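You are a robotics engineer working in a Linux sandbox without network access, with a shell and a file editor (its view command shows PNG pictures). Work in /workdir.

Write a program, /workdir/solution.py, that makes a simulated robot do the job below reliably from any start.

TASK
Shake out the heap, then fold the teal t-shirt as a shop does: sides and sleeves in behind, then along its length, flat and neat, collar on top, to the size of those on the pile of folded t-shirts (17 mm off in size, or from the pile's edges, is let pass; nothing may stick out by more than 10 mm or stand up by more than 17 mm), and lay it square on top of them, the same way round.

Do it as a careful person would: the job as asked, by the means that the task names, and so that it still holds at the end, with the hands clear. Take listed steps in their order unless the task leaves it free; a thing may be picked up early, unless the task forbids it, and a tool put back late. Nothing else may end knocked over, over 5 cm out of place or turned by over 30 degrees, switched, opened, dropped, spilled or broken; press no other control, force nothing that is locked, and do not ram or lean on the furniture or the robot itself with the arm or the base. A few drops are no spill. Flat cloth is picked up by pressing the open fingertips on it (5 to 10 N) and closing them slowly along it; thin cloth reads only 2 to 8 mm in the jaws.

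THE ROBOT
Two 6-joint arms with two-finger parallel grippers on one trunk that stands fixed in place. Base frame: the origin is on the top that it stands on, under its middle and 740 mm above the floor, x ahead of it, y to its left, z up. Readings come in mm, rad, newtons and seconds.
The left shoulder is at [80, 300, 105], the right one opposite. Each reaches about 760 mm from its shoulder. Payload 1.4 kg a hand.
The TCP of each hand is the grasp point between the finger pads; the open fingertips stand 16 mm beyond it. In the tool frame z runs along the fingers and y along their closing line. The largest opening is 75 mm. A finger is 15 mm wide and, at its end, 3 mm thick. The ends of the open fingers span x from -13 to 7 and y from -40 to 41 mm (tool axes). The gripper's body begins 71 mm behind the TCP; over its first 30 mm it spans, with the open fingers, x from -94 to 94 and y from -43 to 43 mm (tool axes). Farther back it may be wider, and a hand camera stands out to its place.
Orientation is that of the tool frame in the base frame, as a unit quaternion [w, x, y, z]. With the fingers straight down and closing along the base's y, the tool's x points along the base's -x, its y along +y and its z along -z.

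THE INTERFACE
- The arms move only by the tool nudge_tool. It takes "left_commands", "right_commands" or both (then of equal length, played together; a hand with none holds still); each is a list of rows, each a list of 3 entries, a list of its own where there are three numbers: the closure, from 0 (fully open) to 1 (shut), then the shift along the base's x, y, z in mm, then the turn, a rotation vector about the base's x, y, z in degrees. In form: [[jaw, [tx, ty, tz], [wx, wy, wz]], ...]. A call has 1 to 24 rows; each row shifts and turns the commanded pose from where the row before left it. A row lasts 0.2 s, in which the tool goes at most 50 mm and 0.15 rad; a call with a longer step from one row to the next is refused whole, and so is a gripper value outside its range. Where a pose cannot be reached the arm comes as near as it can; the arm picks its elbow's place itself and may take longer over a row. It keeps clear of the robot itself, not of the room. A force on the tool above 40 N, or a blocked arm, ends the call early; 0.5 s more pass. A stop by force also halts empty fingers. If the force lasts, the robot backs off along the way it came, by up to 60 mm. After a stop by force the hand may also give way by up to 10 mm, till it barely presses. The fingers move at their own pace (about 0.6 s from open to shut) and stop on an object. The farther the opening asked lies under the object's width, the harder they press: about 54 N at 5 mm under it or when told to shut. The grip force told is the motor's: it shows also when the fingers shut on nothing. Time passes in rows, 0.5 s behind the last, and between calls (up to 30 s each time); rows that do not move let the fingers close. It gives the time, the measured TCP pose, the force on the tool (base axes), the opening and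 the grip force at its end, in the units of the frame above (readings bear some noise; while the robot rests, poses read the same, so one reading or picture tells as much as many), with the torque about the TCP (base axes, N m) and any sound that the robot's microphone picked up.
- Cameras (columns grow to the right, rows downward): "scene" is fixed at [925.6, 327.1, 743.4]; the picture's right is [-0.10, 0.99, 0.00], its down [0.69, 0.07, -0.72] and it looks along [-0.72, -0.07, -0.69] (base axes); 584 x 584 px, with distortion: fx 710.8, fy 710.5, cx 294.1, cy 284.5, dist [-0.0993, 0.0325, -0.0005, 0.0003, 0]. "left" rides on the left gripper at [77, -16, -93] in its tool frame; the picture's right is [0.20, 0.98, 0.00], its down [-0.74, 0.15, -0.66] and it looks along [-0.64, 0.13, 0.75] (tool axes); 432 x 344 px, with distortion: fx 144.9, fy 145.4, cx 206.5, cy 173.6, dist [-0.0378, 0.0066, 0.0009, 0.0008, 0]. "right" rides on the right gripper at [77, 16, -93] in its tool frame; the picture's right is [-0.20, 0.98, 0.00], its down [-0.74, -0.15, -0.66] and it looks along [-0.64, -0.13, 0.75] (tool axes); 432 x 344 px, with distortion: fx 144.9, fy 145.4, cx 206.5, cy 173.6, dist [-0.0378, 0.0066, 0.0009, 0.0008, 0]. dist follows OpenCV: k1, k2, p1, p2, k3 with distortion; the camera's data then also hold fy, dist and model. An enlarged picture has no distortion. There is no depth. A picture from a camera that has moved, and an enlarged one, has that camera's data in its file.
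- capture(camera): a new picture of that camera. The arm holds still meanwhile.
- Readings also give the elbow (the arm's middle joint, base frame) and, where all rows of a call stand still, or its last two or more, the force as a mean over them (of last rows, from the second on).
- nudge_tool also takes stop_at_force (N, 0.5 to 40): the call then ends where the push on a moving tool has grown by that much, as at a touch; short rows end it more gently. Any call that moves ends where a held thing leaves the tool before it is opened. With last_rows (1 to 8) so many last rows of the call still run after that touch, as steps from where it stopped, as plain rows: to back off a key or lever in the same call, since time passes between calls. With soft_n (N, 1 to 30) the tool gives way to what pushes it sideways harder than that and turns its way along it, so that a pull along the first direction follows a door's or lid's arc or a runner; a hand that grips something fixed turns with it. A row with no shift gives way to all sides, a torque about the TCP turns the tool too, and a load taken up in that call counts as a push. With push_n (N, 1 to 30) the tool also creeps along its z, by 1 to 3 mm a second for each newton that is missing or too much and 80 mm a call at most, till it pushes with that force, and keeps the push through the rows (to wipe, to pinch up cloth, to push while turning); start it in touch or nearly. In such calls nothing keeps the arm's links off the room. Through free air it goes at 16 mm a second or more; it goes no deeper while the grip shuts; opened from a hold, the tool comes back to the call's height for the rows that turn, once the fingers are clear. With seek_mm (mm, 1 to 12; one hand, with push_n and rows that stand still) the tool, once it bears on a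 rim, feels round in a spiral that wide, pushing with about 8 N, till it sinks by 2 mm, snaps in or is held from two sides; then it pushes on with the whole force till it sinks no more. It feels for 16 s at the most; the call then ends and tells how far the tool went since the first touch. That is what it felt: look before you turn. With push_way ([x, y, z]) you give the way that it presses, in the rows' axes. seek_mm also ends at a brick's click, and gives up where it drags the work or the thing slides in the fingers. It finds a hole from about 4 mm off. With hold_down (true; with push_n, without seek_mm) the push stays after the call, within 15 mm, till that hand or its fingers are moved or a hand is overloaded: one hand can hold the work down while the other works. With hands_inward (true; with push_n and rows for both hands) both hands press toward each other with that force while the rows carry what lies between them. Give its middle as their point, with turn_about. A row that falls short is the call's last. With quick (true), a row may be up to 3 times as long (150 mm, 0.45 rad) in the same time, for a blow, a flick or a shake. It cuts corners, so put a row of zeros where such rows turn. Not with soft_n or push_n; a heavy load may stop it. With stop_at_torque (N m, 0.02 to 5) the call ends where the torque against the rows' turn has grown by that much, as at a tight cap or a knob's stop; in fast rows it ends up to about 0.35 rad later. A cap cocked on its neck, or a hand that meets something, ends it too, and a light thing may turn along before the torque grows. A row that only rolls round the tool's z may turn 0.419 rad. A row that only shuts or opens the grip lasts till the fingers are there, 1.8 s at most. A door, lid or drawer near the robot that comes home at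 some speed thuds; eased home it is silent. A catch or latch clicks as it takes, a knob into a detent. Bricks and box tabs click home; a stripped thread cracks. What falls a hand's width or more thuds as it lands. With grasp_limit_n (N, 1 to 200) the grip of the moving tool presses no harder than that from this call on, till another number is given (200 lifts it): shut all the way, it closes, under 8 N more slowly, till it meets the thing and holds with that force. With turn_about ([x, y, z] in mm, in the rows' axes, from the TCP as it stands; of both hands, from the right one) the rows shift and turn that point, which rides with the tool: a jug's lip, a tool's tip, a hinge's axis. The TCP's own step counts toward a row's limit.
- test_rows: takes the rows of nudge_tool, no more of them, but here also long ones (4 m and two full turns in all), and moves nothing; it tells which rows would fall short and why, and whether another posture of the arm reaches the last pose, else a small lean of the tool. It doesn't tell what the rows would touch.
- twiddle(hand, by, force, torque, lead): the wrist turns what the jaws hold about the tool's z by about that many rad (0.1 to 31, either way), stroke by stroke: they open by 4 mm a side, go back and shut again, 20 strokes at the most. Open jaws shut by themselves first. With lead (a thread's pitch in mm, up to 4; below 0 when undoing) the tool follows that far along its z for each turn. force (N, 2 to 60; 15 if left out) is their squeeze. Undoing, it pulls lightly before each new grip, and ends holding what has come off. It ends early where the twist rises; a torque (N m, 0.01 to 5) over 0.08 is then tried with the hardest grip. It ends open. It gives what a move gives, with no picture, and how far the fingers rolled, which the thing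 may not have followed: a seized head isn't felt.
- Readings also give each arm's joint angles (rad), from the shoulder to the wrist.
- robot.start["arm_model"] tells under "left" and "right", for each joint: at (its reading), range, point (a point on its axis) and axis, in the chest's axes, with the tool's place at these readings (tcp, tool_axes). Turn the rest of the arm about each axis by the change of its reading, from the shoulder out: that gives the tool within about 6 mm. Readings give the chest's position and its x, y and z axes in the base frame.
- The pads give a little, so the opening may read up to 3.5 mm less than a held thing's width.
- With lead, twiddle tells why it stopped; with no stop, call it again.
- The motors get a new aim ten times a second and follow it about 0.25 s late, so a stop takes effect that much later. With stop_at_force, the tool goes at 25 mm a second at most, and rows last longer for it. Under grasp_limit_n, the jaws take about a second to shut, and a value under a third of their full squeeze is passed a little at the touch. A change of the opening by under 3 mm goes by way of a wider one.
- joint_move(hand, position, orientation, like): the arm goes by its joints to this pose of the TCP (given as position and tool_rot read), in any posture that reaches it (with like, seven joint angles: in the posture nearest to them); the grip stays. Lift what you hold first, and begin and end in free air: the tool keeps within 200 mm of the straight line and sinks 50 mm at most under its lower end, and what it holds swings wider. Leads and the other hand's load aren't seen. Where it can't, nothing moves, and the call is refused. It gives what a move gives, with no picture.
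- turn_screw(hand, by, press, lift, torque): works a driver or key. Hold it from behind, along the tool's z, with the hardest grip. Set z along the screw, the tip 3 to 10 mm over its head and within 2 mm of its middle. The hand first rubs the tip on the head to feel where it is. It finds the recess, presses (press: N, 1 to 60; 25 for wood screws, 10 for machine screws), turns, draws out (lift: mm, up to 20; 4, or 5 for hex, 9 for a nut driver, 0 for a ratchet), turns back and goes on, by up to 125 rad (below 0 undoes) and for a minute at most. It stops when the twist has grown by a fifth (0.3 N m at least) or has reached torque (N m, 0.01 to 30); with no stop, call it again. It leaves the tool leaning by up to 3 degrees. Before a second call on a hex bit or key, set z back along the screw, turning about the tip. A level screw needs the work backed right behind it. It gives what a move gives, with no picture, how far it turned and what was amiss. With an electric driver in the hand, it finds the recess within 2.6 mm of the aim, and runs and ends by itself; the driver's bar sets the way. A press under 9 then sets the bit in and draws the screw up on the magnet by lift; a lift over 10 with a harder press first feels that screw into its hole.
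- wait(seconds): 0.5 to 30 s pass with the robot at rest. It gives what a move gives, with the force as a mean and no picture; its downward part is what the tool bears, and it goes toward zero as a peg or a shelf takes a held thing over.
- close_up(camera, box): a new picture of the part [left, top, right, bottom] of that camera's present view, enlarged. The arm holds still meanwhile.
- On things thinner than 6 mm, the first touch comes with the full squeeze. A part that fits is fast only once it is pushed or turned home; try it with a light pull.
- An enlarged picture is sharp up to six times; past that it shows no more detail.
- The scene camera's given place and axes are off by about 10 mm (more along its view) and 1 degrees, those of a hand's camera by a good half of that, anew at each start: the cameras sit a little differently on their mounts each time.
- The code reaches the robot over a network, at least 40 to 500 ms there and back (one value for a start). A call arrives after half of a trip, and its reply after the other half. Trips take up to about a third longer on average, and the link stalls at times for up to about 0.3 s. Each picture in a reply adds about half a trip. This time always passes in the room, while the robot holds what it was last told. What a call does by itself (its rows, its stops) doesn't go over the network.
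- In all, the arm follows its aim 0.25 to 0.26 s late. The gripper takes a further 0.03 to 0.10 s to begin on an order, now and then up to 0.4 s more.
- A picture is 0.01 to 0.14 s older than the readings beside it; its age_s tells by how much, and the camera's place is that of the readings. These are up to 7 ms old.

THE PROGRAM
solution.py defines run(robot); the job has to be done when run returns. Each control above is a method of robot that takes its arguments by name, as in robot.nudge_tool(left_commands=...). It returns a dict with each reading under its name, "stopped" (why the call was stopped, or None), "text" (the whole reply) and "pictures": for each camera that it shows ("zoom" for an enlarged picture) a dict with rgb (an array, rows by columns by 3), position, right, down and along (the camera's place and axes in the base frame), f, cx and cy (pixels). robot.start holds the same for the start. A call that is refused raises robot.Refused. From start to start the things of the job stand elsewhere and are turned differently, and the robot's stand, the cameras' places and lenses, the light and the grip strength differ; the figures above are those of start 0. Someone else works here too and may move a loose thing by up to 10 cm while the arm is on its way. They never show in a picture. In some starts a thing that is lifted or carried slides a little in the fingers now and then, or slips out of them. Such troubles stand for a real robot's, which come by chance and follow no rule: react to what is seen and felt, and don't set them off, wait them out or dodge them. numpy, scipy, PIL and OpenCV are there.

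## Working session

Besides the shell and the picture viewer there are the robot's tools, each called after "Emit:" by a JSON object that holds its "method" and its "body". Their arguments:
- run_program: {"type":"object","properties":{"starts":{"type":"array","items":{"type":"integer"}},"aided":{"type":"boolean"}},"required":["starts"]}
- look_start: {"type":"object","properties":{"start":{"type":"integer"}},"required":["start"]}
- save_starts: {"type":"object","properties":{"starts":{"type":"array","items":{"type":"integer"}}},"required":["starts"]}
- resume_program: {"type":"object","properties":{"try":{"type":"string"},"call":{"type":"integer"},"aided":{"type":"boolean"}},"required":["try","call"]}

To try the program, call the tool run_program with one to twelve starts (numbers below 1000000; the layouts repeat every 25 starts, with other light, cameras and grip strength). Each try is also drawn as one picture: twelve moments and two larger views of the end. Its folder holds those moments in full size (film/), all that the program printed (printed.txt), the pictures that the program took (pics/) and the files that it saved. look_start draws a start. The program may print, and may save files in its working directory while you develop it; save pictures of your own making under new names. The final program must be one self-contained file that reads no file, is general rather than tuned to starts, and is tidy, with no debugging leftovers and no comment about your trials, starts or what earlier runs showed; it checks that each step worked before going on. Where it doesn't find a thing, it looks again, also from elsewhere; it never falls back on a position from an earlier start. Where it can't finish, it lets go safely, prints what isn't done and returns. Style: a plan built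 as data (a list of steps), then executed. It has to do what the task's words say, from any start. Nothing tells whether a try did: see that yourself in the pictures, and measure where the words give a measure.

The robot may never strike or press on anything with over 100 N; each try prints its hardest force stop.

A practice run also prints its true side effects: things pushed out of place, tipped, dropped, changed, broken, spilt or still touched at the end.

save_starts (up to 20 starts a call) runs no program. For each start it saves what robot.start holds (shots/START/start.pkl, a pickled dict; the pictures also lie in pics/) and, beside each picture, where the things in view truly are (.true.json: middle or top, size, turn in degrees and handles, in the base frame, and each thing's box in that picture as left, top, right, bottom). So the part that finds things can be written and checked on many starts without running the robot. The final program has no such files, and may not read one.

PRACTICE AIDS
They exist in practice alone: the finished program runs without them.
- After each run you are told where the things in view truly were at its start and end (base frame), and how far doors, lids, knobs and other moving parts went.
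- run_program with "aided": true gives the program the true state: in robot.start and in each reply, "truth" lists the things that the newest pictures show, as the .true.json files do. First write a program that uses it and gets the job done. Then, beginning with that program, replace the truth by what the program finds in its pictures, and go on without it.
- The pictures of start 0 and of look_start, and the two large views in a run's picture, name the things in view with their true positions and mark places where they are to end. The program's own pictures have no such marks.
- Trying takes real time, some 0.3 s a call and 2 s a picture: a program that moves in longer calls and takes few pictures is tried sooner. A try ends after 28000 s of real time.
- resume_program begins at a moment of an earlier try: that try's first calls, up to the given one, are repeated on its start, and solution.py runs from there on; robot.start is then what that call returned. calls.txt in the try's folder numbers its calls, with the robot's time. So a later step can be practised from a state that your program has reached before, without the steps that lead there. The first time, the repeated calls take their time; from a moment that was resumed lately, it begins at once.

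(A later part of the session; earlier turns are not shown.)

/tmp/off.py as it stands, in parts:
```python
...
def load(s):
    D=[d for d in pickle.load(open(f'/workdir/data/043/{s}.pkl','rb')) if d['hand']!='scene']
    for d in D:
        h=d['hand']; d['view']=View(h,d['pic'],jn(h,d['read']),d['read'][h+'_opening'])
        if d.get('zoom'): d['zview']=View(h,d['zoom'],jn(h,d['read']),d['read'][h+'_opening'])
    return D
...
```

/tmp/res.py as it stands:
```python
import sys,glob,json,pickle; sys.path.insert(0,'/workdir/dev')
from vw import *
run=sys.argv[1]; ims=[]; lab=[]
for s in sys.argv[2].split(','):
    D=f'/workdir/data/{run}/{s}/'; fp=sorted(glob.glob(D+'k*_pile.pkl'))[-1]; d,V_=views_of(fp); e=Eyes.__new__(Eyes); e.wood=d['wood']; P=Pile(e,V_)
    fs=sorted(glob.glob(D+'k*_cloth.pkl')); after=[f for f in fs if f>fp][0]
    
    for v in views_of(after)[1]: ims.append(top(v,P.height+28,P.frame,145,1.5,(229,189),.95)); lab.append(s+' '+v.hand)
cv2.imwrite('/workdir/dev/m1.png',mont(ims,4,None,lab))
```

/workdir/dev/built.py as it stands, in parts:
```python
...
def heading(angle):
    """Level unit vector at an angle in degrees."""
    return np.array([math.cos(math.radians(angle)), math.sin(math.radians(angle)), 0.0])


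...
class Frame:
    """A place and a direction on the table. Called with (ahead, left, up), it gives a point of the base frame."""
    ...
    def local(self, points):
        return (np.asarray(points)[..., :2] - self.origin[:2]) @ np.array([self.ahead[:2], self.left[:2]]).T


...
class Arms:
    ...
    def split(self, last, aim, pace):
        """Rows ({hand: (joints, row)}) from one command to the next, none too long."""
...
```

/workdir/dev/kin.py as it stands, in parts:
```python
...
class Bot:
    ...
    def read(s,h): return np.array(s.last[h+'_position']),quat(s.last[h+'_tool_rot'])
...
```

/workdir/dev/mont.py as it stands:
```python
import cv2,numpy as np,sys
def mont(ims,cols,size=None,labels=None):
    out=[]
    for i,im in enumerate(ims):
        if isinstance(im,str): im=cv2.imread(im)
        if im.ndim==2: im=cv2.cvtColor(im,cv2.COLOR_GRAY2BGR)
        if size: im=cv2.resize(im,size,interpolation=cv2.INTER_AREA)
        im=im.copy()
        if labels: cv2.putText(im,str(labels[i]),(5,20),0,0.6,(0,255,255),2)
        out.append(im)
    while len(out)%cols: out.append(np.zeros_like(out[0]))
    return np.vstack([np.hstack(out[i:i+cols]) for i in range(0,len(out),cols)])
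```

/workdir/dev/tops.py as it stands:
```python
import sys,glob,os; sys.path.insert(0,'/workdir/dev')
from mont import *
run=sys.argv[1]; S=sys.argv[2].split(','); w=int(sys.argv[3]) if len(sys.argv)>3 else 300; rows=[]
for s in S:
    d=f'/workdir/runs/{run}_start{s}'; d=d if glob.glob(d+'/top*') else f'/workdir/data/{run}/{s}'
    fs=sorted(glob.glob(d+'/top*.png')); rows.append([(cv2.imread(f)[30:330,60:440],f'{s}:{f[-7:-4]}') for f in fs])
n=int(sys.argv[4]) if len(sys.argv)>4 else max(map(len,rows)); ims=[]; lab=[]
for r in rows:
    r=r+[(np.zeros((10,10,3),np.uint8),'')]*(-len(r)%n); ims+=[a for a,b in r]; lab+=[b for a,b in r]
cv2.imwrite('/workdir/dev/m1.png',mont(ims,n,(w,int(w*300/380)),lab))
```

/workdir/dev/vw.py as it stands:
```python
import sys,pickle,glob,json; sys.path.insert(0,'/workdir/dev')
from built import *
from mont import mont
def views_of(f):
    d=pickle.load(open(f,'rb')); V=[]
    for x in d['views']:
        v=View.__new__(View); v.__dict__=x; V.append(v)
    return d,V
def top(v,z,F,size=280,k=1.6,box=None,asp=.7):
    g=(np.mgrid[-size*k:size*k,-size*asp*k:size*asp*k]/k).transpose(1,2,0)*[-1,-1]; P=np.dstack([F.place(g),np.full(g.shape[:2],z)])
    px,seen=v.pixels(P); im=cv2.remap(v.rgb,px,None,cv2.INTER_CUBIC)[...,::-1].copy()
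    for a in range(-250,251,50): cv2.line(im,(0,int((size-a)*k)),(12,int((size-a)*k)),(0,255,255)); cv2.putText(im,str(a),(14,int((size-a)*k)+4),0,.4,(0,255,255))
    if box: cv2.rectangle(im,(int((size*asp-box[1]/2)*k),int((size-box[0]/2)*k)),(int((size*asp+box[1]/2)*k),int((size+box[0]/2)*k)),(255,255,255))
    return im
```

```bash
cd /workdir/dev; cat /workdir/runs/053_start6/log.txt | cut -c1-220 | tail -60; python /tmp/res.py 053 1,6,7,8,12,17,20,21
```

```text
OP fold the first side in behind min 29
  place 320,-40 225 cost 315
  stance 58 ['l yaw -31 tilt 19 lean 0', 'r yaw 147 tilt -20 lean -0']
  pinch.travel t=302.8 r20 | l 245,117,230 e 0,-1,1 F 2,0,2 op 38.2 | r 443,-133,227 e -7,-4,-1 F -2,-1,-3 op 38.2 gap 158  
  pinch.travel t=306.6 r3 | l 175,136,133 e 2,-3,1 F 1,0,1 op 38.2 | r 544,-84,136 e 6,4,4 F -3,-3,-1 op 38.2 gap 144  
  hang_and_lay.pinch t=308.2 r5 | l 192,127,31 e -2,2,-3 F 1,0,1 op 38.2 | r 513,-79,25 e -4,-4,-9 F 2,2,1 op 38.2 gap 139  
  pinch.press t=310.8 r15 | l 196,125,3 e 1,0,1 F -1,0,13 op 36.8 | r 515,-74,0 e -2,1,-3 F -1,-2,8 op 36.7 gap 141  
  pinch.shut t=312.4 r15 | l 198,125,3 e 4,-1,1 F 0,1,12 op 4.1 | r 516,-73,0 e -1,2,-3 F -2,-1,6 op 3.2 gap 141  
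  pinch.shut t=313.1 r7 | l 198,125,3 e 4,0,1 F 0,1,12 op 4.1 | r 516,-73,0 e -1,2,-3 F -1,-1,6 op 3.2 gap 141  
  carry.carry t=317.8 r36 | l 364,287,344 e -4,1,-11 F -1,0,-3 op 3.8 | r 640,8,348 e -7,0,-7 F -1,0,0 op 3.2 gap 226  
     gl013 [[[641,20,292],[667,51,145],[436,278,55],[382,248,196]],[342,324,288]] 0.17 364.0
  carry.carry t=323.1 r37 | l 182,98,8 e 2,-1,0 F 0,2,1 op 4.0 | r 459,-175,7 e 0,4,-1 F 1,3,1 op 2.9 gap 191  
  release.grip t=324.1 r6 | l 184,93,9 e 3,-6,1 F 0,1,0 op 37.9 | r 460,-178,7 e 1,1,-1 F 1,2,1 op 36.9 gap 189  
  hang_and_lay.release t=325.3 r8 | l 185,91,91 e 5,-8,3 F 0,0,0 op 37.9 | r 468,-176,87 e 8,3,-1 F 0,0,-1 op 36.9 gap 178  
  overlook.travel t=330.7 r5 | l 298,103,268 e 2,-1,-4 F 0,1,-2 op 0.0 | r 367,-167,245 e 4,-1,-9 F -2,1,-2 op 0.2 gap 176  
  overlook.travel t=333.9 r4 | l 352,192,408 e 4,-1,-1 F 0,-1,-3 op 0.0 | r 320,-143,413 e -4,0,4 F 0,1,-2 op 0.2 gap 231  
SEEN k014 area 104224 mid 390,48 print 316,52 ('[[[511,-126,2],[617,-1,3],[434,265,3],[295,141,2]],[203,166,2]]', 0.7, 26.0)
  sides? 205,166 137 -2,0,0,-1,0,1,0,2,1,0,-3,1,0,-1,1,1,0 -440,2 -159,7
OP fold the second side in behind min 32
  stance 9 ['l yaw -43 tilt 2 lean -0', 'r yaw 138 tilt -29 lean 0']
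  pinch.travel t=341.8 r13 | l 312,177,226 e -1,-1,6 F 0,1,1 op 37.9 | r 471,-145,235 e -9,-3,-2 F -2,-2,-1 op 38.0 gap 188  
  pinch.travel t=346.0 r4 | l 273,212,131 e 4,-3,-1 F 1,1,1 op 37.9 | r 583,-67,134 e 4,3,2 F -4,-4,-1 op 38.0 gap 81  
  fold_second_side.pinch t=347.7 r3 | l 287,198,32 e 1,0,-2 F 0,1,1 op 37.9 | r 564,-53,37 e 4,1,3 F -3,-4,0 op 38.0 gap 51  
  pinch.press t=350.3 r12 | l 287,196,-1 e 1,-2,-1 F 0,1,8 op 36.7 | r 559,-55,1 e -1,-1,-3 F 0,1,8 op 38.0 gap 49  
  pinch.shut t=352.1 r14 | l 287,195,-1 e 0,-3,-1 F -1,0,9 op 2.9 | r 561,-53,3 e 0,1,-1 F -2,-2,6 op 3.0 gap 49  
  pinch.shut t=352.8 r7 | l 287,194,-1 e 0,-4,-1 F -1,1,9 op 2.9 | r 561,-53,3 e 0,1,-1 F -2,-2,5 op 3.0 gap 48  
  carry.carry t=356.1 r26 | l 197,108,179 e 5,1,-1 F 1,0,-1 op 3.1 | r 469,-160,151 e 0,2,-3 F 2,2,2 op 3.0 gap 92  
     gl015 [[[503,-121,2],[499,-138,99],[258,103,36],[255,82,36]],[161,115,115]] 0.21 192.0
  carry.carry t=360.4 r31 | l 286,199,7 e 4,-3,-1 F 0,-1,2 op 3.1 | r 566,-56,15 e 1,3,7 F -3,-3,0 op 3.0 gap 92  
  release.grip t=361.4 r8 | l 286,200,6 e 5,-3,-2 F 0,-1,1 op 38.0 | r 566,-56,14 e 0,2,6 F -1,0,1 op 38.0 gap 93  
  fold_second_side.release t=362.7 r11 | l 288,200,89 e 7,-3,1 F 0,0,-1 op 38.0 | r 570,-55,89 e 4,4,1 F -1,0,0 op 38.0 gap 97  
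  overlook.travel t=368.1 r6 | l 323,143,259 e 6,-1,-10 F 0,-1,-1 op 0.0 | r 424,-124,260 e 8,3,-2 F 2,2,2 op 0.1 gap 172  
  overlook.travel t=371.8 r3 | l 326,147,412 e -1,0,3 F 0,-1,-2 op 0.0 | r 316,-137,409 e -4,0,0 F 0,1,2 op 0.1 gap 191  
SEEN k016 area 71396 mid 379,18 print 334,64 ('[[[518,-110,2],[557,-84,2],[270,105,15],[269,77,17]],[215,171,2]]', 0.49, 36.0)
  sides? 215,170 137 -4,-2,-2,-2,-1,0,1,1,1,0,-2,-1,-1,-1,-2,-2,-2,-2,0,1,1,0,-2,0,-2,2,2,0 -435,3 -160,-3
OP fold it along its length onto the pile min 34
  overlook.travel t=376.2 r8 | l 244,61,409 e -7,2,0 F 0,1,-1 op 0.0 | r 364,-235,403 e 4,0,-7 F 0,1,-2 op 0.1 gap 240  
  stance 272 ['l yaw 50 tilt -39 lean 0', 'r yaw 49 tilt 25 lean -0']
  pinch.travel t=384.3 r12 | l 412,91,188 e -4,25,55 F -3,-1,-3 op 74.8 | r 349,-49,171 e 16,-24,38 F 0,0,1 op 74.5 gap 39  
  pinch.travel t=385.7 r1 | l 417,69,130 e 0,2,-2 F -2,0,-2 op 74.8 | r 332,-25,132 e 0,0,-1 F 0,0,1 op 74.5 gap 44  
  fold_onto_pile.pinch t=387.6 r4 | l 404,46,37 e 3,-3,1 F -4,1,0 op 74.8 | r 346,-11,29 e -3,-4,-6 F 0,2,0 op 74.5 gap 32  
  pinch.press t=389.6 r14 | l 406,52,3 e 4,2,-5 F 1,-1,9 op 74.8 | r 348,-5,6 e 1,3,1 F 0,-1,8 op 74.5 gap 21  
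  pinch.shut t=392.5 r31 | l 408,50,4 e 6,1,-3 F 0,0,8 op 7.0 | r 345,-4,6 e -2,4,1 F -1,-2,8 op 7.4 gap 24  
  pinch.shut t=393.3 r8 | l 408,50,4 e 6,1,-3 F 0,-1,7 op 7.0 | r 345,-4,6 e -2,4,1 F -1,0,7 op 7.4 gap 24  
  carry.carry t=397.2 r36 | l 401,52,273 e -1,2,-4 F 0,0,-1 op 7.0 | r 350,-7,272 e 3,1,-4 F -1,1,-2 op 7.1 gap 30  
     [[[374,9,91],[420,56,86],[365,32,150],[340,29,171]],[361,69,89],[[466,52,104],[399,131,106],[302,29,99],[326,-41,243]]] 0.11 303.0
  carry.carry t=401.2 r31 | l 184,-82,276 e 1,-6,3 F -1,2,-2 op 7.0 | r 129,-139,274 e 0,-4,0 F 2,0,1 op 7.1 gap 32  
     gl018 [[[159,-114,88],[205,-62,83],[147,-103,146],[124,-105,169]],[150,-62,90]] 0.1 302.0
  carry.carry t=407.0 r47 | l 302,-186,114 e -40,31,45 F -4,3,-2 op 6.9 | r 251,-249,105 e 8,-6,3 F 0,1,2 op 7.0 gap 32  
  carry.carry t=409.0 r16 | l 341,-222,80 e 0,-5,11 F -2,1,2 op 6.9 | r 288,-281,68 e 0,-3,-1 F -2,1,0 op 7.0 gap 41  
    ['l yaw 59 tilt -32 lean -6', 'r yaw 54 tilt 46 lean 33']
     gl019 [[[176,-162,51],[238,-85,47],[218,-177,61],[240,-220,73]],[193,-114,43]] 0.24 108.0
  release.grip t=410.1 r10 | l 343,-222,77 e 2,-5,7 F -2,2,0 op 37.7 | r 289,-280,69 e 0,-3,0 F -2,2,-1 op 37.6 gap 40  
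  fold_onto_pile.release t=412.1 r13 | l 378,-247,149 e 3,1,-9 F 1,-2,2 op 37.7 | r 322,-308,159 e 0,-1,2 F -1,1,0 op 37.6 gap 54  
  overlook.travel t=417.5 r5 | l 284,12,400 e 33,-47,-9 F 0,-1,2 op 0.0 | r 355,-231,365 e 4,2,-5 F 0,0,-1 op 0.0 gap 171  
  overlook.travel t=419.2 r2 | l 251,62,411 e 0,2,2 F 1,1,2 op 0.0 | r 357,-235,411 e -3,-1,2 F 0,-1,-2 op 0.0 gap 236  
SEEN k020 area 37484 mid 262,-197 print 298,-231 ('[[[176,-162,50],[238,-84,46],[218,-176,61],[239,-220,72]],[197,-113,43]]', 0.27, 84.0)
RESULT back,right,front,left 9,20,4,1 pile 213 178 31.5
     [[[176,-162,50],[238,-84,46],[218,-176,61],[239,-220,72]],[197,-113,43],[[285,-324,51],[395,-195,69],[271,-57,69],[141,-195,59]]] 0.27 84.0
END min 38
```

View /workdir/runs/053_start6/film.png

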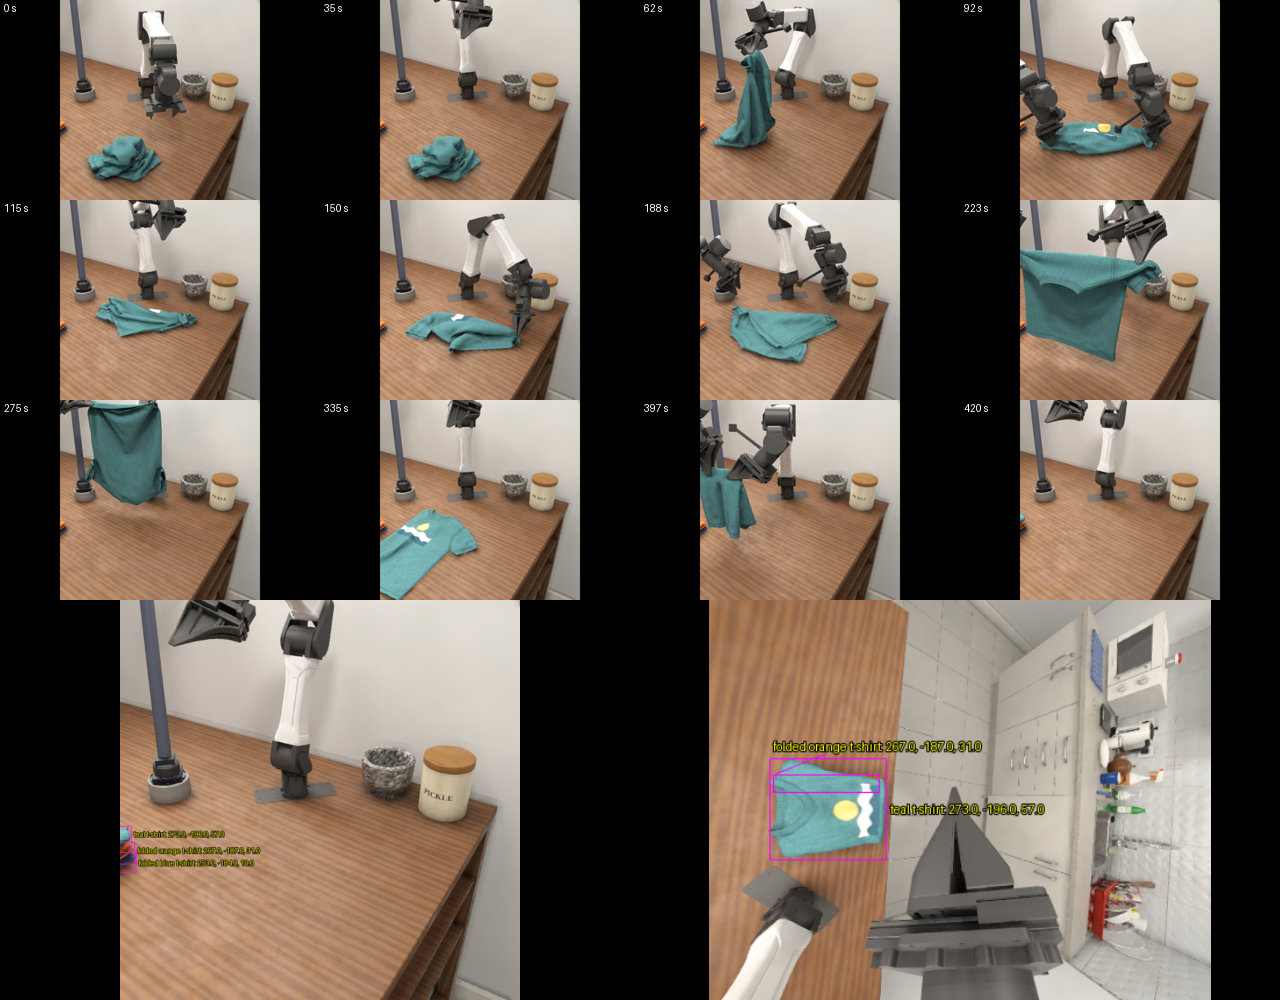

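View /workdir/dev/m1.png

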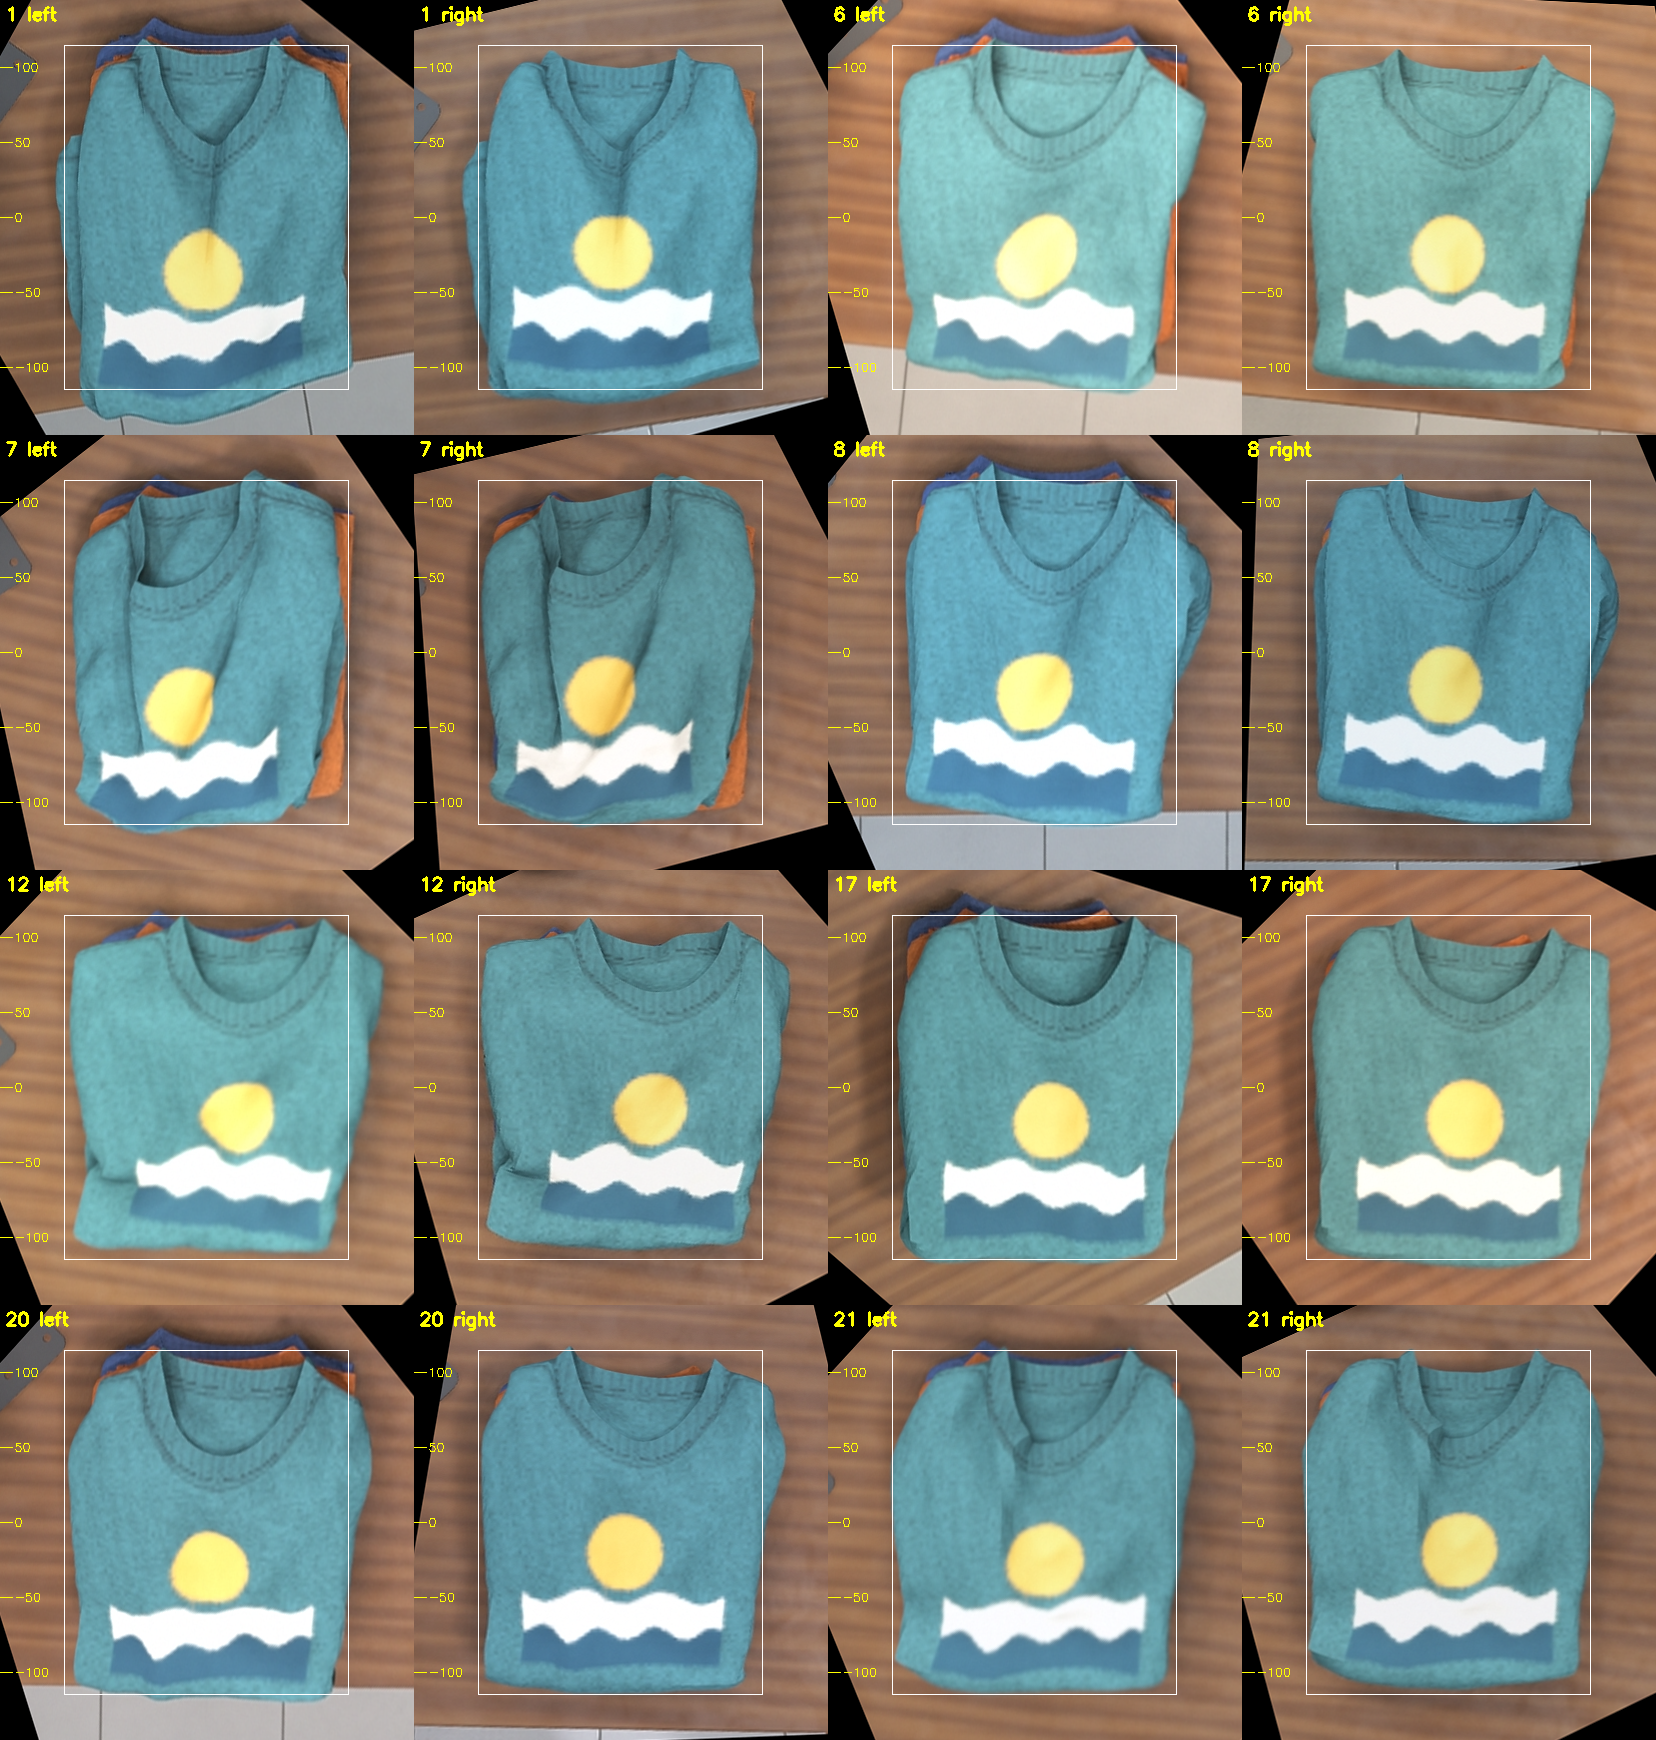

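```bash
cd /workdir/dev; cat /workdir/runs/053_start6/printed.txt | tail -20; python -c "
import pickle
t=pickle.load(open('/workdir/data/053/6/k021_truth.pkl','rb'))['truth']
for x in t: print(x)
"; cat /tmp/strip.py; cat vw.py; cat /tmp/cp.sh
```

```text
string the heap out
shake it out by two corners
string the heap out
shake it out by two corners
shake it out by two corners
lay it flat from its hem
fold the first side in behind
fold the second side in behind
fold it along its length onto the pile
The teal shirt lies folded on the pile.
{'name': 'teal t-shirt', 'centre': [273.0, -196.0, 57.0], 'corners': [[285.0, -324.0, 51.0], [395.0, -195.0, 69.0], [271.0, -57.0, 69.0], [141.0, -195.0, 59.0]], 'top_z': 84.0, 'own_corners': [[176.0, -162.0, 50.0], [238.0, -84.0, 46.0], [218.0, -176.0, 61.0], [239.0, -220.0, 72.0]], 'lies_open': 0.27, 'neck': [197.0, -113.0, 43.0]}
{'name': 'folded orange t-shirt', 'centre': [267.0, -187.0, 31.0], 'size': [189.0, 229.0, 21.0], 'yaw': 50.0, 'tilt': 0, 'foot_top_z': [21.0, 42.0]}
{'name': 'folded blue t-shirt', 'centre': [253.0, -184.0, 10.0], 'size': [189.0, 229.0, 21.0], 'yaw': 47.0, 'tilt': 0, 'foot_top_z': [-2.0, 22.0]}
import sys,re; sys.path.insert(0,'/workdir/dev')
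from vw import *
run=sys.argv[1]; ims=[]; lab=[]
for s in sys.argv[2].split(','):
    L=open(f'/workdir/data/{run}/{s}/log.txt').read()
    if 'OP fold it along' not in L: continue
    L=L[:L.index('OP fold it along')]; k=re.findall(r'SEEN k(\d+)',L)[-1]; m=re.findall(r'sides\? (-?\d+),(-?\d+) (-?\d+)',L)[-1]
    d,V_=views_of(f'/workdir/data/{run}/{s}/k{k}_cloth.pkl'); t=d['truth']; S=Frame((int(m[0]),int(m[1])),int(m[2])); F=Frame(S(-215),S.angle)
    im=top(V_[int(sys.argv[3])],10,F,240,1.6,(430,180),.55)
    for i,p in enumerate(t['own_corners']):
        a,b=F.local(np.array(p)); cv2.circle(im,(int((132-b)*1.6),int((240-a)*1.6)),4,(0,0,255),-1)
    ims.append(im); lab.append(f"{s} z{t['top_z']:.0f}")
cv2.imwrite('/workdir/dev/m1.png',mont(ims,4,None,lab))
import sys,pickle,glob,json; sys.path.insert(0,'/workdir/dev')
from built import *
from mont import mont
def views_of(f):
    d=pickle.load(open(f,'rb')); V=[]
    for x in d['views']:
        v=View.__new__(View); v.__dict__=x; V.append(v)
    return d,V
def top(v,z,F,size=280,k=1.6,box=None,asp=.7):
    g=(np.mgrid[-size*k:size*k,-size*asp*k:size*asp*k]/k).transpose(1,2,0)*[-1,-1]; P=np.dstack([F.place(g),np.full(g.shape[:2],z)])
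    px,seen=v.pixels(P); im=cv2.remap(v.rgb,px,None,cv2.INTER_CUBIC)[...,::-1].copy()
    for a in range(-250,251,50): cv2.line(im,(0,int((size-a)*k)),(12,int((size-a)*k)),(0,255,255)); cv2.putText(im,str(a),(14,int((size-a)*k)+4),0,.4,(0,255,255))
    if box: cv2.rectangle(im,(int((size*asp-box[1]/2)*k),int((size-box[0]/2)*k)),(int((size*asp+box[1]/2)*k),int((size+box[0]/2)*k)),(255,255,255))
    return im
#!/bin/bash
for d in /workdir/runs/$1_start*; do s=${d##*start}; mkdir -p /workdir/data/$1/$s; cp $d/*.pkl $d/log.txt $d/top*.png $d/gl*.jpg $d/calls.txt /workdir/data/$1/$s/ 2>/dev/null; [ -n "$2" ] && cp -r $d/pics /workdir/data/$1/$s/; done; df -h /workdir | tail -1
```

```bash
cd /workdir/dev; cat > /tmp/b1.py <<'E'
import sys,re,glob,json; sys.path.insert(0,'/workdir/dev')
from vw import *
def f(F,p): a,b=F.local(np.array(p)); return f"({-a:4.0f},{b:4.0f},{p[2]:3.0f})"
for run in sys.argv[1:]:
  for d in sorted(glob.glob(f'/workdir/data/{run}/*'),key=lambda x:int(x.split('/')[-1])):
    L=open(d+'/log.txt').read()
    var=re.search(r'VARIANT (.*)',L); 
    parts=L.split('OP ')
    for i,p in enumerate(parts):
        if p.startswith('fold the second') and 'sides?' in parts[i-1] and 'sides?' in p and 'gl0' in p:
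            pre=parts[i-1]
            m=re.findall(r'sides\? (-?\d+),(-?\d+) (-?\d+)',pre)[-1]; F=Frame((int(m[0]),int(m[1])),int(m[2]))
            t0=re.findall(r"SEEN.*\('(.*)', ([\d.]+), ([\d.]+)\)",pre)[-1]; g=re.findall(r'gl\d+ (\S+) ',p)[0]; t1=re.findall(r"SEEN.*\('(.*)', ([\d.]+), ([\d.]+)\)",p)[-1]
            A,G,B=(json.loads(x)[0] for x in(t0[0],g,t1[0]))
            first=2 if F.local(np.array(A[2]))[1]>F.local(np.array(A[3]))[1] else 3; sec=5-first
            print(run,d.split('/')[-1].rjust(2),'1st',f(F,A[first]),f(F,G[first]),f(F,B[first]),'| 2nd',f(F,A[sec]),f(F,G[sec]),f(F,B[sec]),'| hem',f(F,B[0]),f(F,B[1]),'z',t0[2],t1[2],var and re.findall(r"'higher': (\d+)",var.group(1)))
E
python /tmp/b1.py 050 052 053
```

```text
050  5 1st ( 121, -26,  1) ( 121, -27,  1) ( 122, -28,  1) | 2nd ( 134,-217, 11) ( 112, -91,  9) ( 106,-102,  7) | hem ( 434,  23,  2) ( 435,-100,  2) z 30.0 25.0 []
050  9 1st ( 135, -60,  1) ( 137, -61,  1) ( 138, -66,  1) | 2nd ( 150,-202, 12) ( 124, -65, 10) ( 125, -76,  5) | hem ( 451,  44,  4) ( 454, -51,  2) z 30.0 28.0 []
050 15 1st ( 106, -14,  1) ( 108, -17,  1) ( 108, -17,  1) | 2nd ( 144,-178,  7) ( 110, -71, 10) ( 118, -99,  4) | hem ( 434,  40,  2) ( 432, -82,  2) z 30.0 34.0 []
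050 18 1st ( 155,  26,  1) ( 155,  26,  1) ( 156,  25,  1) | 2nd ( 130,-226,  3) ( 110, -99, 12) ( 108,-108,  8) | hem ( 435,  49,  9) ( 442, -59,  2) z 34.0 27.0 []
052  1 1st ( 111, -33,  1) ( 113, -34,  1) ( 115, -35,  1) | 2nd ( 114,-210,  1) ( 101,  17, 13) ( 106,  13, 11) | hem ( 425,  17,  2) ( 429, -61,  4) z 29.0 29.0 []
052  3 1st ( 113, -34,  1) ( 115, -37,  1) ( 115, -38,  1) | 2nd ( 116,-241,  2) ( 112, -26, 18) ( 111, -32,  8) | hem ( 434,   6,  2) ( 441, -45,  2) z 26.0 32.0 []
052  6 1st (  82, -27,  2) (  85, -32,  2) (  86, -34,  1) | 2nd (  94,-208, 10) (  82,  16, 22) (  90,   6, 13) | hem ( 424,  11,  2) ( 421, -48,  2) z 34.0 28.0 []
052  7 1st ( 105, -43,  1) ( 106, -44,  1) ( 107, -43,  1) | 2nd ( 130,-209, 12) ( 108, -46, 16) ( 106, -51,  4) | hem ( 428,  17,  6) ( 440, -44,  2) z 33.0 30.0 []
052  8 1st ( 109, -49,  1) ( 116, -55,  1) ( 116, -54,  1) | 2nd ( 120,-219,  5) ( 105, -49, 21) ( 106, -62,  2) | hem ( 430,   4,  2) ( 433, -56,  2) z 28.0 29.0 []
052 17 1st ( 111, -49,  1) ( 113, -58,  2) ( 113, -58,  1) | 2nd ( 147,-215, 10) ( 124,  27, 15) ( 134,   9, 10) | hem ( 429,  40,  8) ( 438, -92,  2) z 34.0 33.0 []
052 20 1st ( 126, -34,  1) ( 135,   1, 26) ( 129, -49,  2) | 2nd ( 132,-212, 15) ( 126, -14, 25) ( 137, -61,  2) | hem ( 433,  28,  2) ( 437, -29,  2) z 30.0 28.0 []
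052 21 1st ( 108, -30,  1) ( 110, -35,  1) ( 110, -35,  1) | 2nd ( 125,-202,  6) ( 104,  20, 20) ( 106,  11, 12) | hem ( 427,  15,  2) ( 399,-117,  2) z 31.0 30.0 []
052 24 1st ( 127, 214,  1) ( 125, 214,  1) ( 125, 214,  1) | 2nd ( 119,  78,  1) ( 119,  78,  1) ( 119,  78,  1) | hem ( 440, 153,  2) ( 421, -44, 11) z 30.0 30.0 []
052 24 1st ( 128, 214,  1) ( 114,  34, 30) ( 113,  66,  3) | 2nd ( 120,  78,  1) ( 130,   1, 16) ( 130,  27, 14) | hem ( 440,  44,  2) ( 420, -42,  5) z 30.0 30.0 []
053  1 1st (  99, -27,  1) ( 104, -13, 22) ( 102, -28,  1) | 2nd ( 112,-224,  7) (  92, -21, 21) (  94, -45,  1) | hem ( 427,  18,  2) ( 413, -40,  3) z 27.0 36.0 ['4']
053  6 1st (  83, -43,  2) (  94,  27, 36) ( 108,  21, 17) | 2nd ( 100,-229,  3) (  82,  10, 36) (  89,   0, 15) | hem ( 417, -12,  2) ( 428, -57,  2) z 26.0 36.0 ['36']
053  7 1st ( 114, -62,  3) ( 110, -65,  3) ( 110, -84,  2) | 2nd ( 135,-218, 22) ( 102,   3, 25) ( 104,  -4, 10) | hem ( 435,  -9,  2) ( 419, -49,  2) z 35.0 39.0 ['36']
053  8 1st ( 105, -50,  1) ( 114, -22, 24) ( 117, -43,  8) | 2nd ( 105,-210, 14) ( 107, -20, 35) ( 113, -34, 13) | hem ( 431,   8,  2) ( 434, -74,  2) z 29.0 32.0 ['4']
053 12 1st ( 102, -24,  1) ( 108, -24,  8) ( 108, -28,  1) | 2nd ( 118,-229,  9) ( 102, -28, 28) ( 104, -56,  1) | hem ( 427,  13,  2) ( 432, -70,  2) z 29.0 30.0 ['4']
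053 17 1st ( 120, -49,  1) ( 122, -52,  1) ( 124, -57,  1) | 2nd ( 138,-220,  1) ( 100,  31, 36) ( 110,  28,  6) | hem ( 446,  48,  2) ( 448, -44,  2) z 28.0 30.0 ['36']
053 20 1st ( 115, -33,  2) ( 115, -36,  1) ( 116, -37,  1) | 2nd ( 110,-211,  1) (  81,  30, 44) (  98,  29, 16) | hem ( 433,  16,  2) ( 432, -18,  1) z 27.0 29.0 ['36']
053 21 1st ( 117, -41,  1) ( 118, -47,  1) ( 119, -54,  1) | 2nd ( 108,-225, 10) (  79,  26, 38) (  98,  35, 16) | hem ( 416,  20,  2) ( 428, -67,  2) z 28.0 32.0 ['36']
```

```bash
cd /workdir/dev; cat > /tmp/b2.py <<'E'
import sys,re,glob,json; sys.path.insert(0,'/workdir/dev')
from vw import *
def f(F,p): a,b=F.local(np.array(p)); return f"({-a:4.0f},{b:4.0f},{p[2]:3.0f})"
for run in sys.argv[1:]:
  for d in sorted(glob.glob(f'/workdir/data/{run}/*'),key=lambda x:int(x.split('/')[-1])):
    L=open(d+'/log.txt').read()
    var=re.search(r'VARIANT (.*)',L); 
    parts=L.split('OP ')
    for i,p in enumerate(parts):
        if p.startswith('fold it along') and 'RESULT' in p:
            pre=parts[i-1]
            m=re.findall(r'sides\? (-?\d+),(-?\d+) (-?\d+)',pre)[-1]; F=Frame((int(m[0]),int(m[1])),int(m[2]))
            t0=re.findall(r"SEEN.*\('(.*)', ([\d.]+), ([\d.]+)\)",pre)[-1]; t1=re.findall(r"SEEN.*\('(.*)', ([\d.]+), ([\d.]+)\)",p)[0]
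            A,B=(json.loads(x)[0] for x in(t0[0],t1[0]))
            T=pickle.load(open(sorted(glob.glob(d+'/k*_truth.pkl'))[0],'rb'))['truth']
            o=[t for t in T if 'orange' in t['name']]
            if not o: continue
            o=o[0]; P=Frame(o['centre'],o['yaw']+90); 
            if P.ahead@heading(135)<0 and not d.endswith('24'): P=Frame(o['centre'],o['yaw']-90)
            P=Frame(P(112),P.angle)
            print(run,d.split('/')[-1].rjust(2),'strip',*[f(F,a) for a in A],t0[2],re.findall(r"'half': (\d+)",var.group(1)) if var else '')
            print('       final',*[f(P,a) for a in B],t1[2],re.findall('RESULT \S+ (\S+)',p)[0],'neck',f(P,json.loads(t1[0])[1]))
E
python /tmp/b2.py 052 053
```

```text
052  1 strip ( 421,  18,  2) ( 424, -60,  4) ( 102,  20, 11) ( 111, -28,  1) 29.0 ['58']
       final (  55,  46, 49) (  54,-103, 48) (  80,  24, 62) ( 100, -17, 57) 76.0 14,24,-4,17 neck (  19,   2, 43)
052  3 strip ( 432,  17,  2) ( 438, -34,  2) ( 109, -21,  8) ( 112, -28,  1) 32.0 ['58']
       final (  52,  48, 43) (  34, -72, 49) (  83,   2, 57) (  92, -12, 56) 84.0 7,16,7,7 neck (   8, -10, 43)
052  6 strip ( 420,  14,  2) ( 415, -44,  2) (  86,  16, 13) (  81, -24,  1) 28.0 ['58']
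       final (  46,  57, 47) (  52, -68, 55) (  63,  -5, 57) (  85,   8, 50) 76.0 6,22,15,7 neck (   2,  12, 43)
052  7 strip ( 426,  16,  6) ( 436, -46,  2) ( 102, -47,  4) ( 103, -39,  1) 30.0 ['58']
       final (  31,  41, 43) (  45, -44, 48) (  62, -58, 54) (  66, -13, 53) 81.0 2,26,6,10 neck (   6,  14, 43)
052  8 strip ( 426,  11,  2) ( 429, -49,  2) ( 102, -55,  2) ( 112, -47,  1) 29.0 ['58']
       final (  28,  58, 46) (  65, -78, 51) (  78, -11, 47) (  72,  11, 47) 80.0 8,26,11,7 neck (   6, -13, 43)
052 17 strip ( 430,  50,  8) ( 438, -82,  2) ( 134,  20, 10) ( 113, -47,  1) 33.0 ['66']
       final (  46,  51, 51) (  70, -85, 47) (  76,   8, 64) (  89,  -5, 53) 77.0 16,31,-4,9 neck (  21,  -7, 43)
052 20 strip ( 431,  33,  2) ( 433, -24,  2) ( 133, -51,  2) ( 125, -39,  2) 28.0 ['66']
       final (  42,  36, 47) (  56, -53, 45) (  91, -50, 61) (  58, -13, 47) 87.0 4,12,15,15 neck (   2,  18, 43)
052 21 strip ( 424,  18,  2) ( 391,-113,  2) ( 103,  25, 12) ( 105, -20,  1) 30.0 ['66']
       final (  25,  36, 53) (  48, -81, 47) (  57, -17, 59) (  72,  -2, 54) 83.0 2,26,8,18 neck (   6,   1, 43)
052 24 strip ( 439,  40,  2) ( 421, -46,  5) ( 130,  18, 14) ( 112,  57,  3) 30.0 ['66']
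       final (  85, 145,  2) (  35, -43, 43) (  72,  15, 57) (  95,  26, 56) 85.0 4,2,22,58 neck (   4,   1, 43)
053  1 strip ( 430,  22,  2) ( 414, -36,  3) (  95, -35,  1) ( 103, -19,  1) 36.0 ['38']
       final (  64,  79, 53) (  96, -27, 45) (  87, -10, 43) (  83,  35, 42) 91.0 14,3,1,12 neck (  11,   7, 43)
053  6 strip ( 413,  -2,  2) ( 423, -47,  2) (  85,  10, 15) ( 103,  31, 17) 36.0 ['38']
       final (  26,  39, 50) (  24, -60, 46) (  67,  23, 61) ( 112,  43, 72) 84.0 9,20,4,1 neck (  11, -12, 43)
053  7 strip ( 431,   2,  2) ( 417, -38,  2) ( 100,   2, 10) ( 107, -79,  2) 39.0 ['44']
       final (  39,   5, 46) (  45, -73, 44) (  62,  22, 59) (  84, -36, 67) 94.0 5,0,8,0 neck (   4,   1, 43)
053  8 strip ( 427,  12,  2) ( 429, -70,  2) ( 108, -25, 13) ( 112, -34,  8) 32.0 ['32']
       final (  15,  50, 47) (  50, -80, 56) (  81, -43, 50) (  84,  10, 53) 81.0 7,24,11,-2 neck (   6, -11, 43)
053 12 strip ( 424,  16,  2) ( 427, -67,  2) ( 100, -47,  1) ( 104, -19,  1) 30.0 ['44']
       final (  25,  46, 48) (  17, -50, 47) (  70,   1, 53) (  69,   8, 62) 84.0 0,24,3,4 neck (  14, -24, 43)
053 17 strip ( 440,  60,  2) ( 444, -32,  2) ( 104,  33,  6) ( 120, -51,  1) 30.0 ['32']
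       final (  34,  64, 52) (  49, -39, 48) (  67,  19, 61) (  93, -22, 51) 86.0 9,18,3,4 neck (  14, -13, 43)
053 20 strip ( 429,  25,  2) ( 428,  -8,  1) (  94,  39, 16) ( 112, -27,  1) 29.0 ['38']
       final (  51,  23, 71) (  40, -40, 47) (  63,   9, 65) (  89,   5, 46) 85.0 3,21,3,4 neck (  14, -11, 43)
053 21 strip ( 417,  29,  2) ( 428, -58,  2) ( 100,  50, 16) ( 119, -40,  1) 32.0 ['44']
       final (  49,  26, 49) (  36, -61, 54) (  63,  22, 63) (  75,  -7, 48) 90.0 2,14,5,7 neck (  10, -13, 43)/tmp/b2.py:22: SyntaxWarning: invalid escape sequence '\S'
  print('       final',*[f(P,a) for a in B],t1[2],re.findall('RESULT \S+ (\S+)',p)[0],'neck',f(P,json.loads(t1[0])[1]))
```

```bash
cd /workdir/dev; for s in 0 3 4 10; do echo $s; grep -E "^OP|TROUBLE|hem\?|flat\?" /workdir/data/053/$s/log.txt | cut -c1-150; done; python tops.py 053 0,3,4,10 220 9
```

```text
0
OP string the heap out min 1
OP string the heap out min 10
  hem? 169 0,-1,-1,2,6,2,-1,-24,16,-3,-1,3,3,-4,-14,-5
OP shake it out by two corners min 15
  hem? 153 2,-6,-2,-1,-1,1,1,-13,18,5,-12,-31,-31,-10,6,5
  hem? 153 2,-6,-2,-1,-1,1,1,-13,18,5,-12,-31,-31,-10,6,5
OP string the heap out min 19
  hem? 134 -8,-10,-11,-12,14,39,64,43,-44,-20,0,21,2,1,0,-3
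OP shake it out by two corners min 24
  hem? 149 14,3,-9,-23,-13,2,-9,-28,8,0,-7,-14,2,-1,-10,-1
  hem? 149 14,3,-9,-23,-13,2,-9,-28,8,0,-7,-14,2,-1,-10,-1
3
OP string the heap out min 1
  hem? 146 1,-1,-20,-29,-9,14,39,36,-15,2,-1,-14,2,26,15,1
OP shake it out by two corners min 10
  hem? 165 3,1,-3,-9,1,1,-1,-5,3,-1,-12,-25,-22,-8,2,0
OP shake it out by two corners min 15
  hem? 151 3,1,1,-1,3,3,-1,-2,1,1,-3,2,-5,-1,1,3
  flat? 266 3,2,15,-10,-11,-1,36,11,8,-3,-1,-1,-3,1,-1,-1 False
OP shake it out by two corners min 19
  hem? 152 2,3,1,-2,4,1,-2,-6,21,5,-1,-24,-25,-8,-3,1
4
OP string the heap out min 1
OP string the heap out min 11
  hem? 148 8,2,-4,-2,-3,2,-6,-20,38,20,0,-18,-22,-12,-3,3
OP shake it out by two corners min 16
  hem? 159 1,3,0,-5,1,-1,-1,-12,16,1,-7,-27,-27,-9,-1,1
  hem? 159 1,3,0,-5,1,-1,-1,-12,16,1,-7,-27,-27,-9,-1,1
10
OP string the heap out min 1
  hem? 168 3,6,0,-2,1,15,2,-19,23,23,28,3,-1,-5,-6,-1
OP shake it out by two corners min 10
  hem? 145 6,13,15,22,22,9,-6,0,15,38,26,1,-20,-14,-7,-2
  hem? 145 6,13,15,22,22,9,-6,0,15,38,26,1,-20,-14,-7,-2
OP string the heap out min 16
  hem? 135 4,-1,-1,0,12,-2,-18,-30,18,0,-18,-37,-49,-30,-12,2
OP shake it out by two corners min 20
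  hem? 160 0,0,1,-1,-1,2,2,1,3,2,1,-5,1,2,0,-1
  flat? 342 2,0,13,-13,-14,-2,29,25,1,-7,-6,-1,4,3,1,-1 False
  hem? 160 0,0,1,-1,-1,2,2,1,3,2,1,-5,1,2,0,-1
  flat? 342 2,0,13,-13,-14,-2,29,25,1,-7,-6,-1,4,3,1,-1 False
  hem? 160 0,0,1,-1,-1,2,2,1,3,2,1,-5,1,2,0,-1
OP lay it flat from its hem min 26
  hem? 152 0,1,-1,3,-14,-7,2,6,2,1,0,-3,2,-1,-1,0
  flat? 429 -2,0,1,-3,-1,-1,3,3,-1,-1,-16,-4,2,5,3,-3 False
  hem? 152 0,1,-1,3,-14,-7,2,6,2,1,0,-3,2,-1,-1,0
  flat? 429 -2,0,1,-3,-1,-1,3,3,-1,-1,-16,-4,2,5,3,-3 False
  hem? 152 0,1,-1,3,-14,-7,2,6,2,1,0,-3,2,-1,-1,0
  flat? 429 -2,0,1,-3,-1,-1,3,3,-1,-1,-16,-4,2,5,3,-3 False
```

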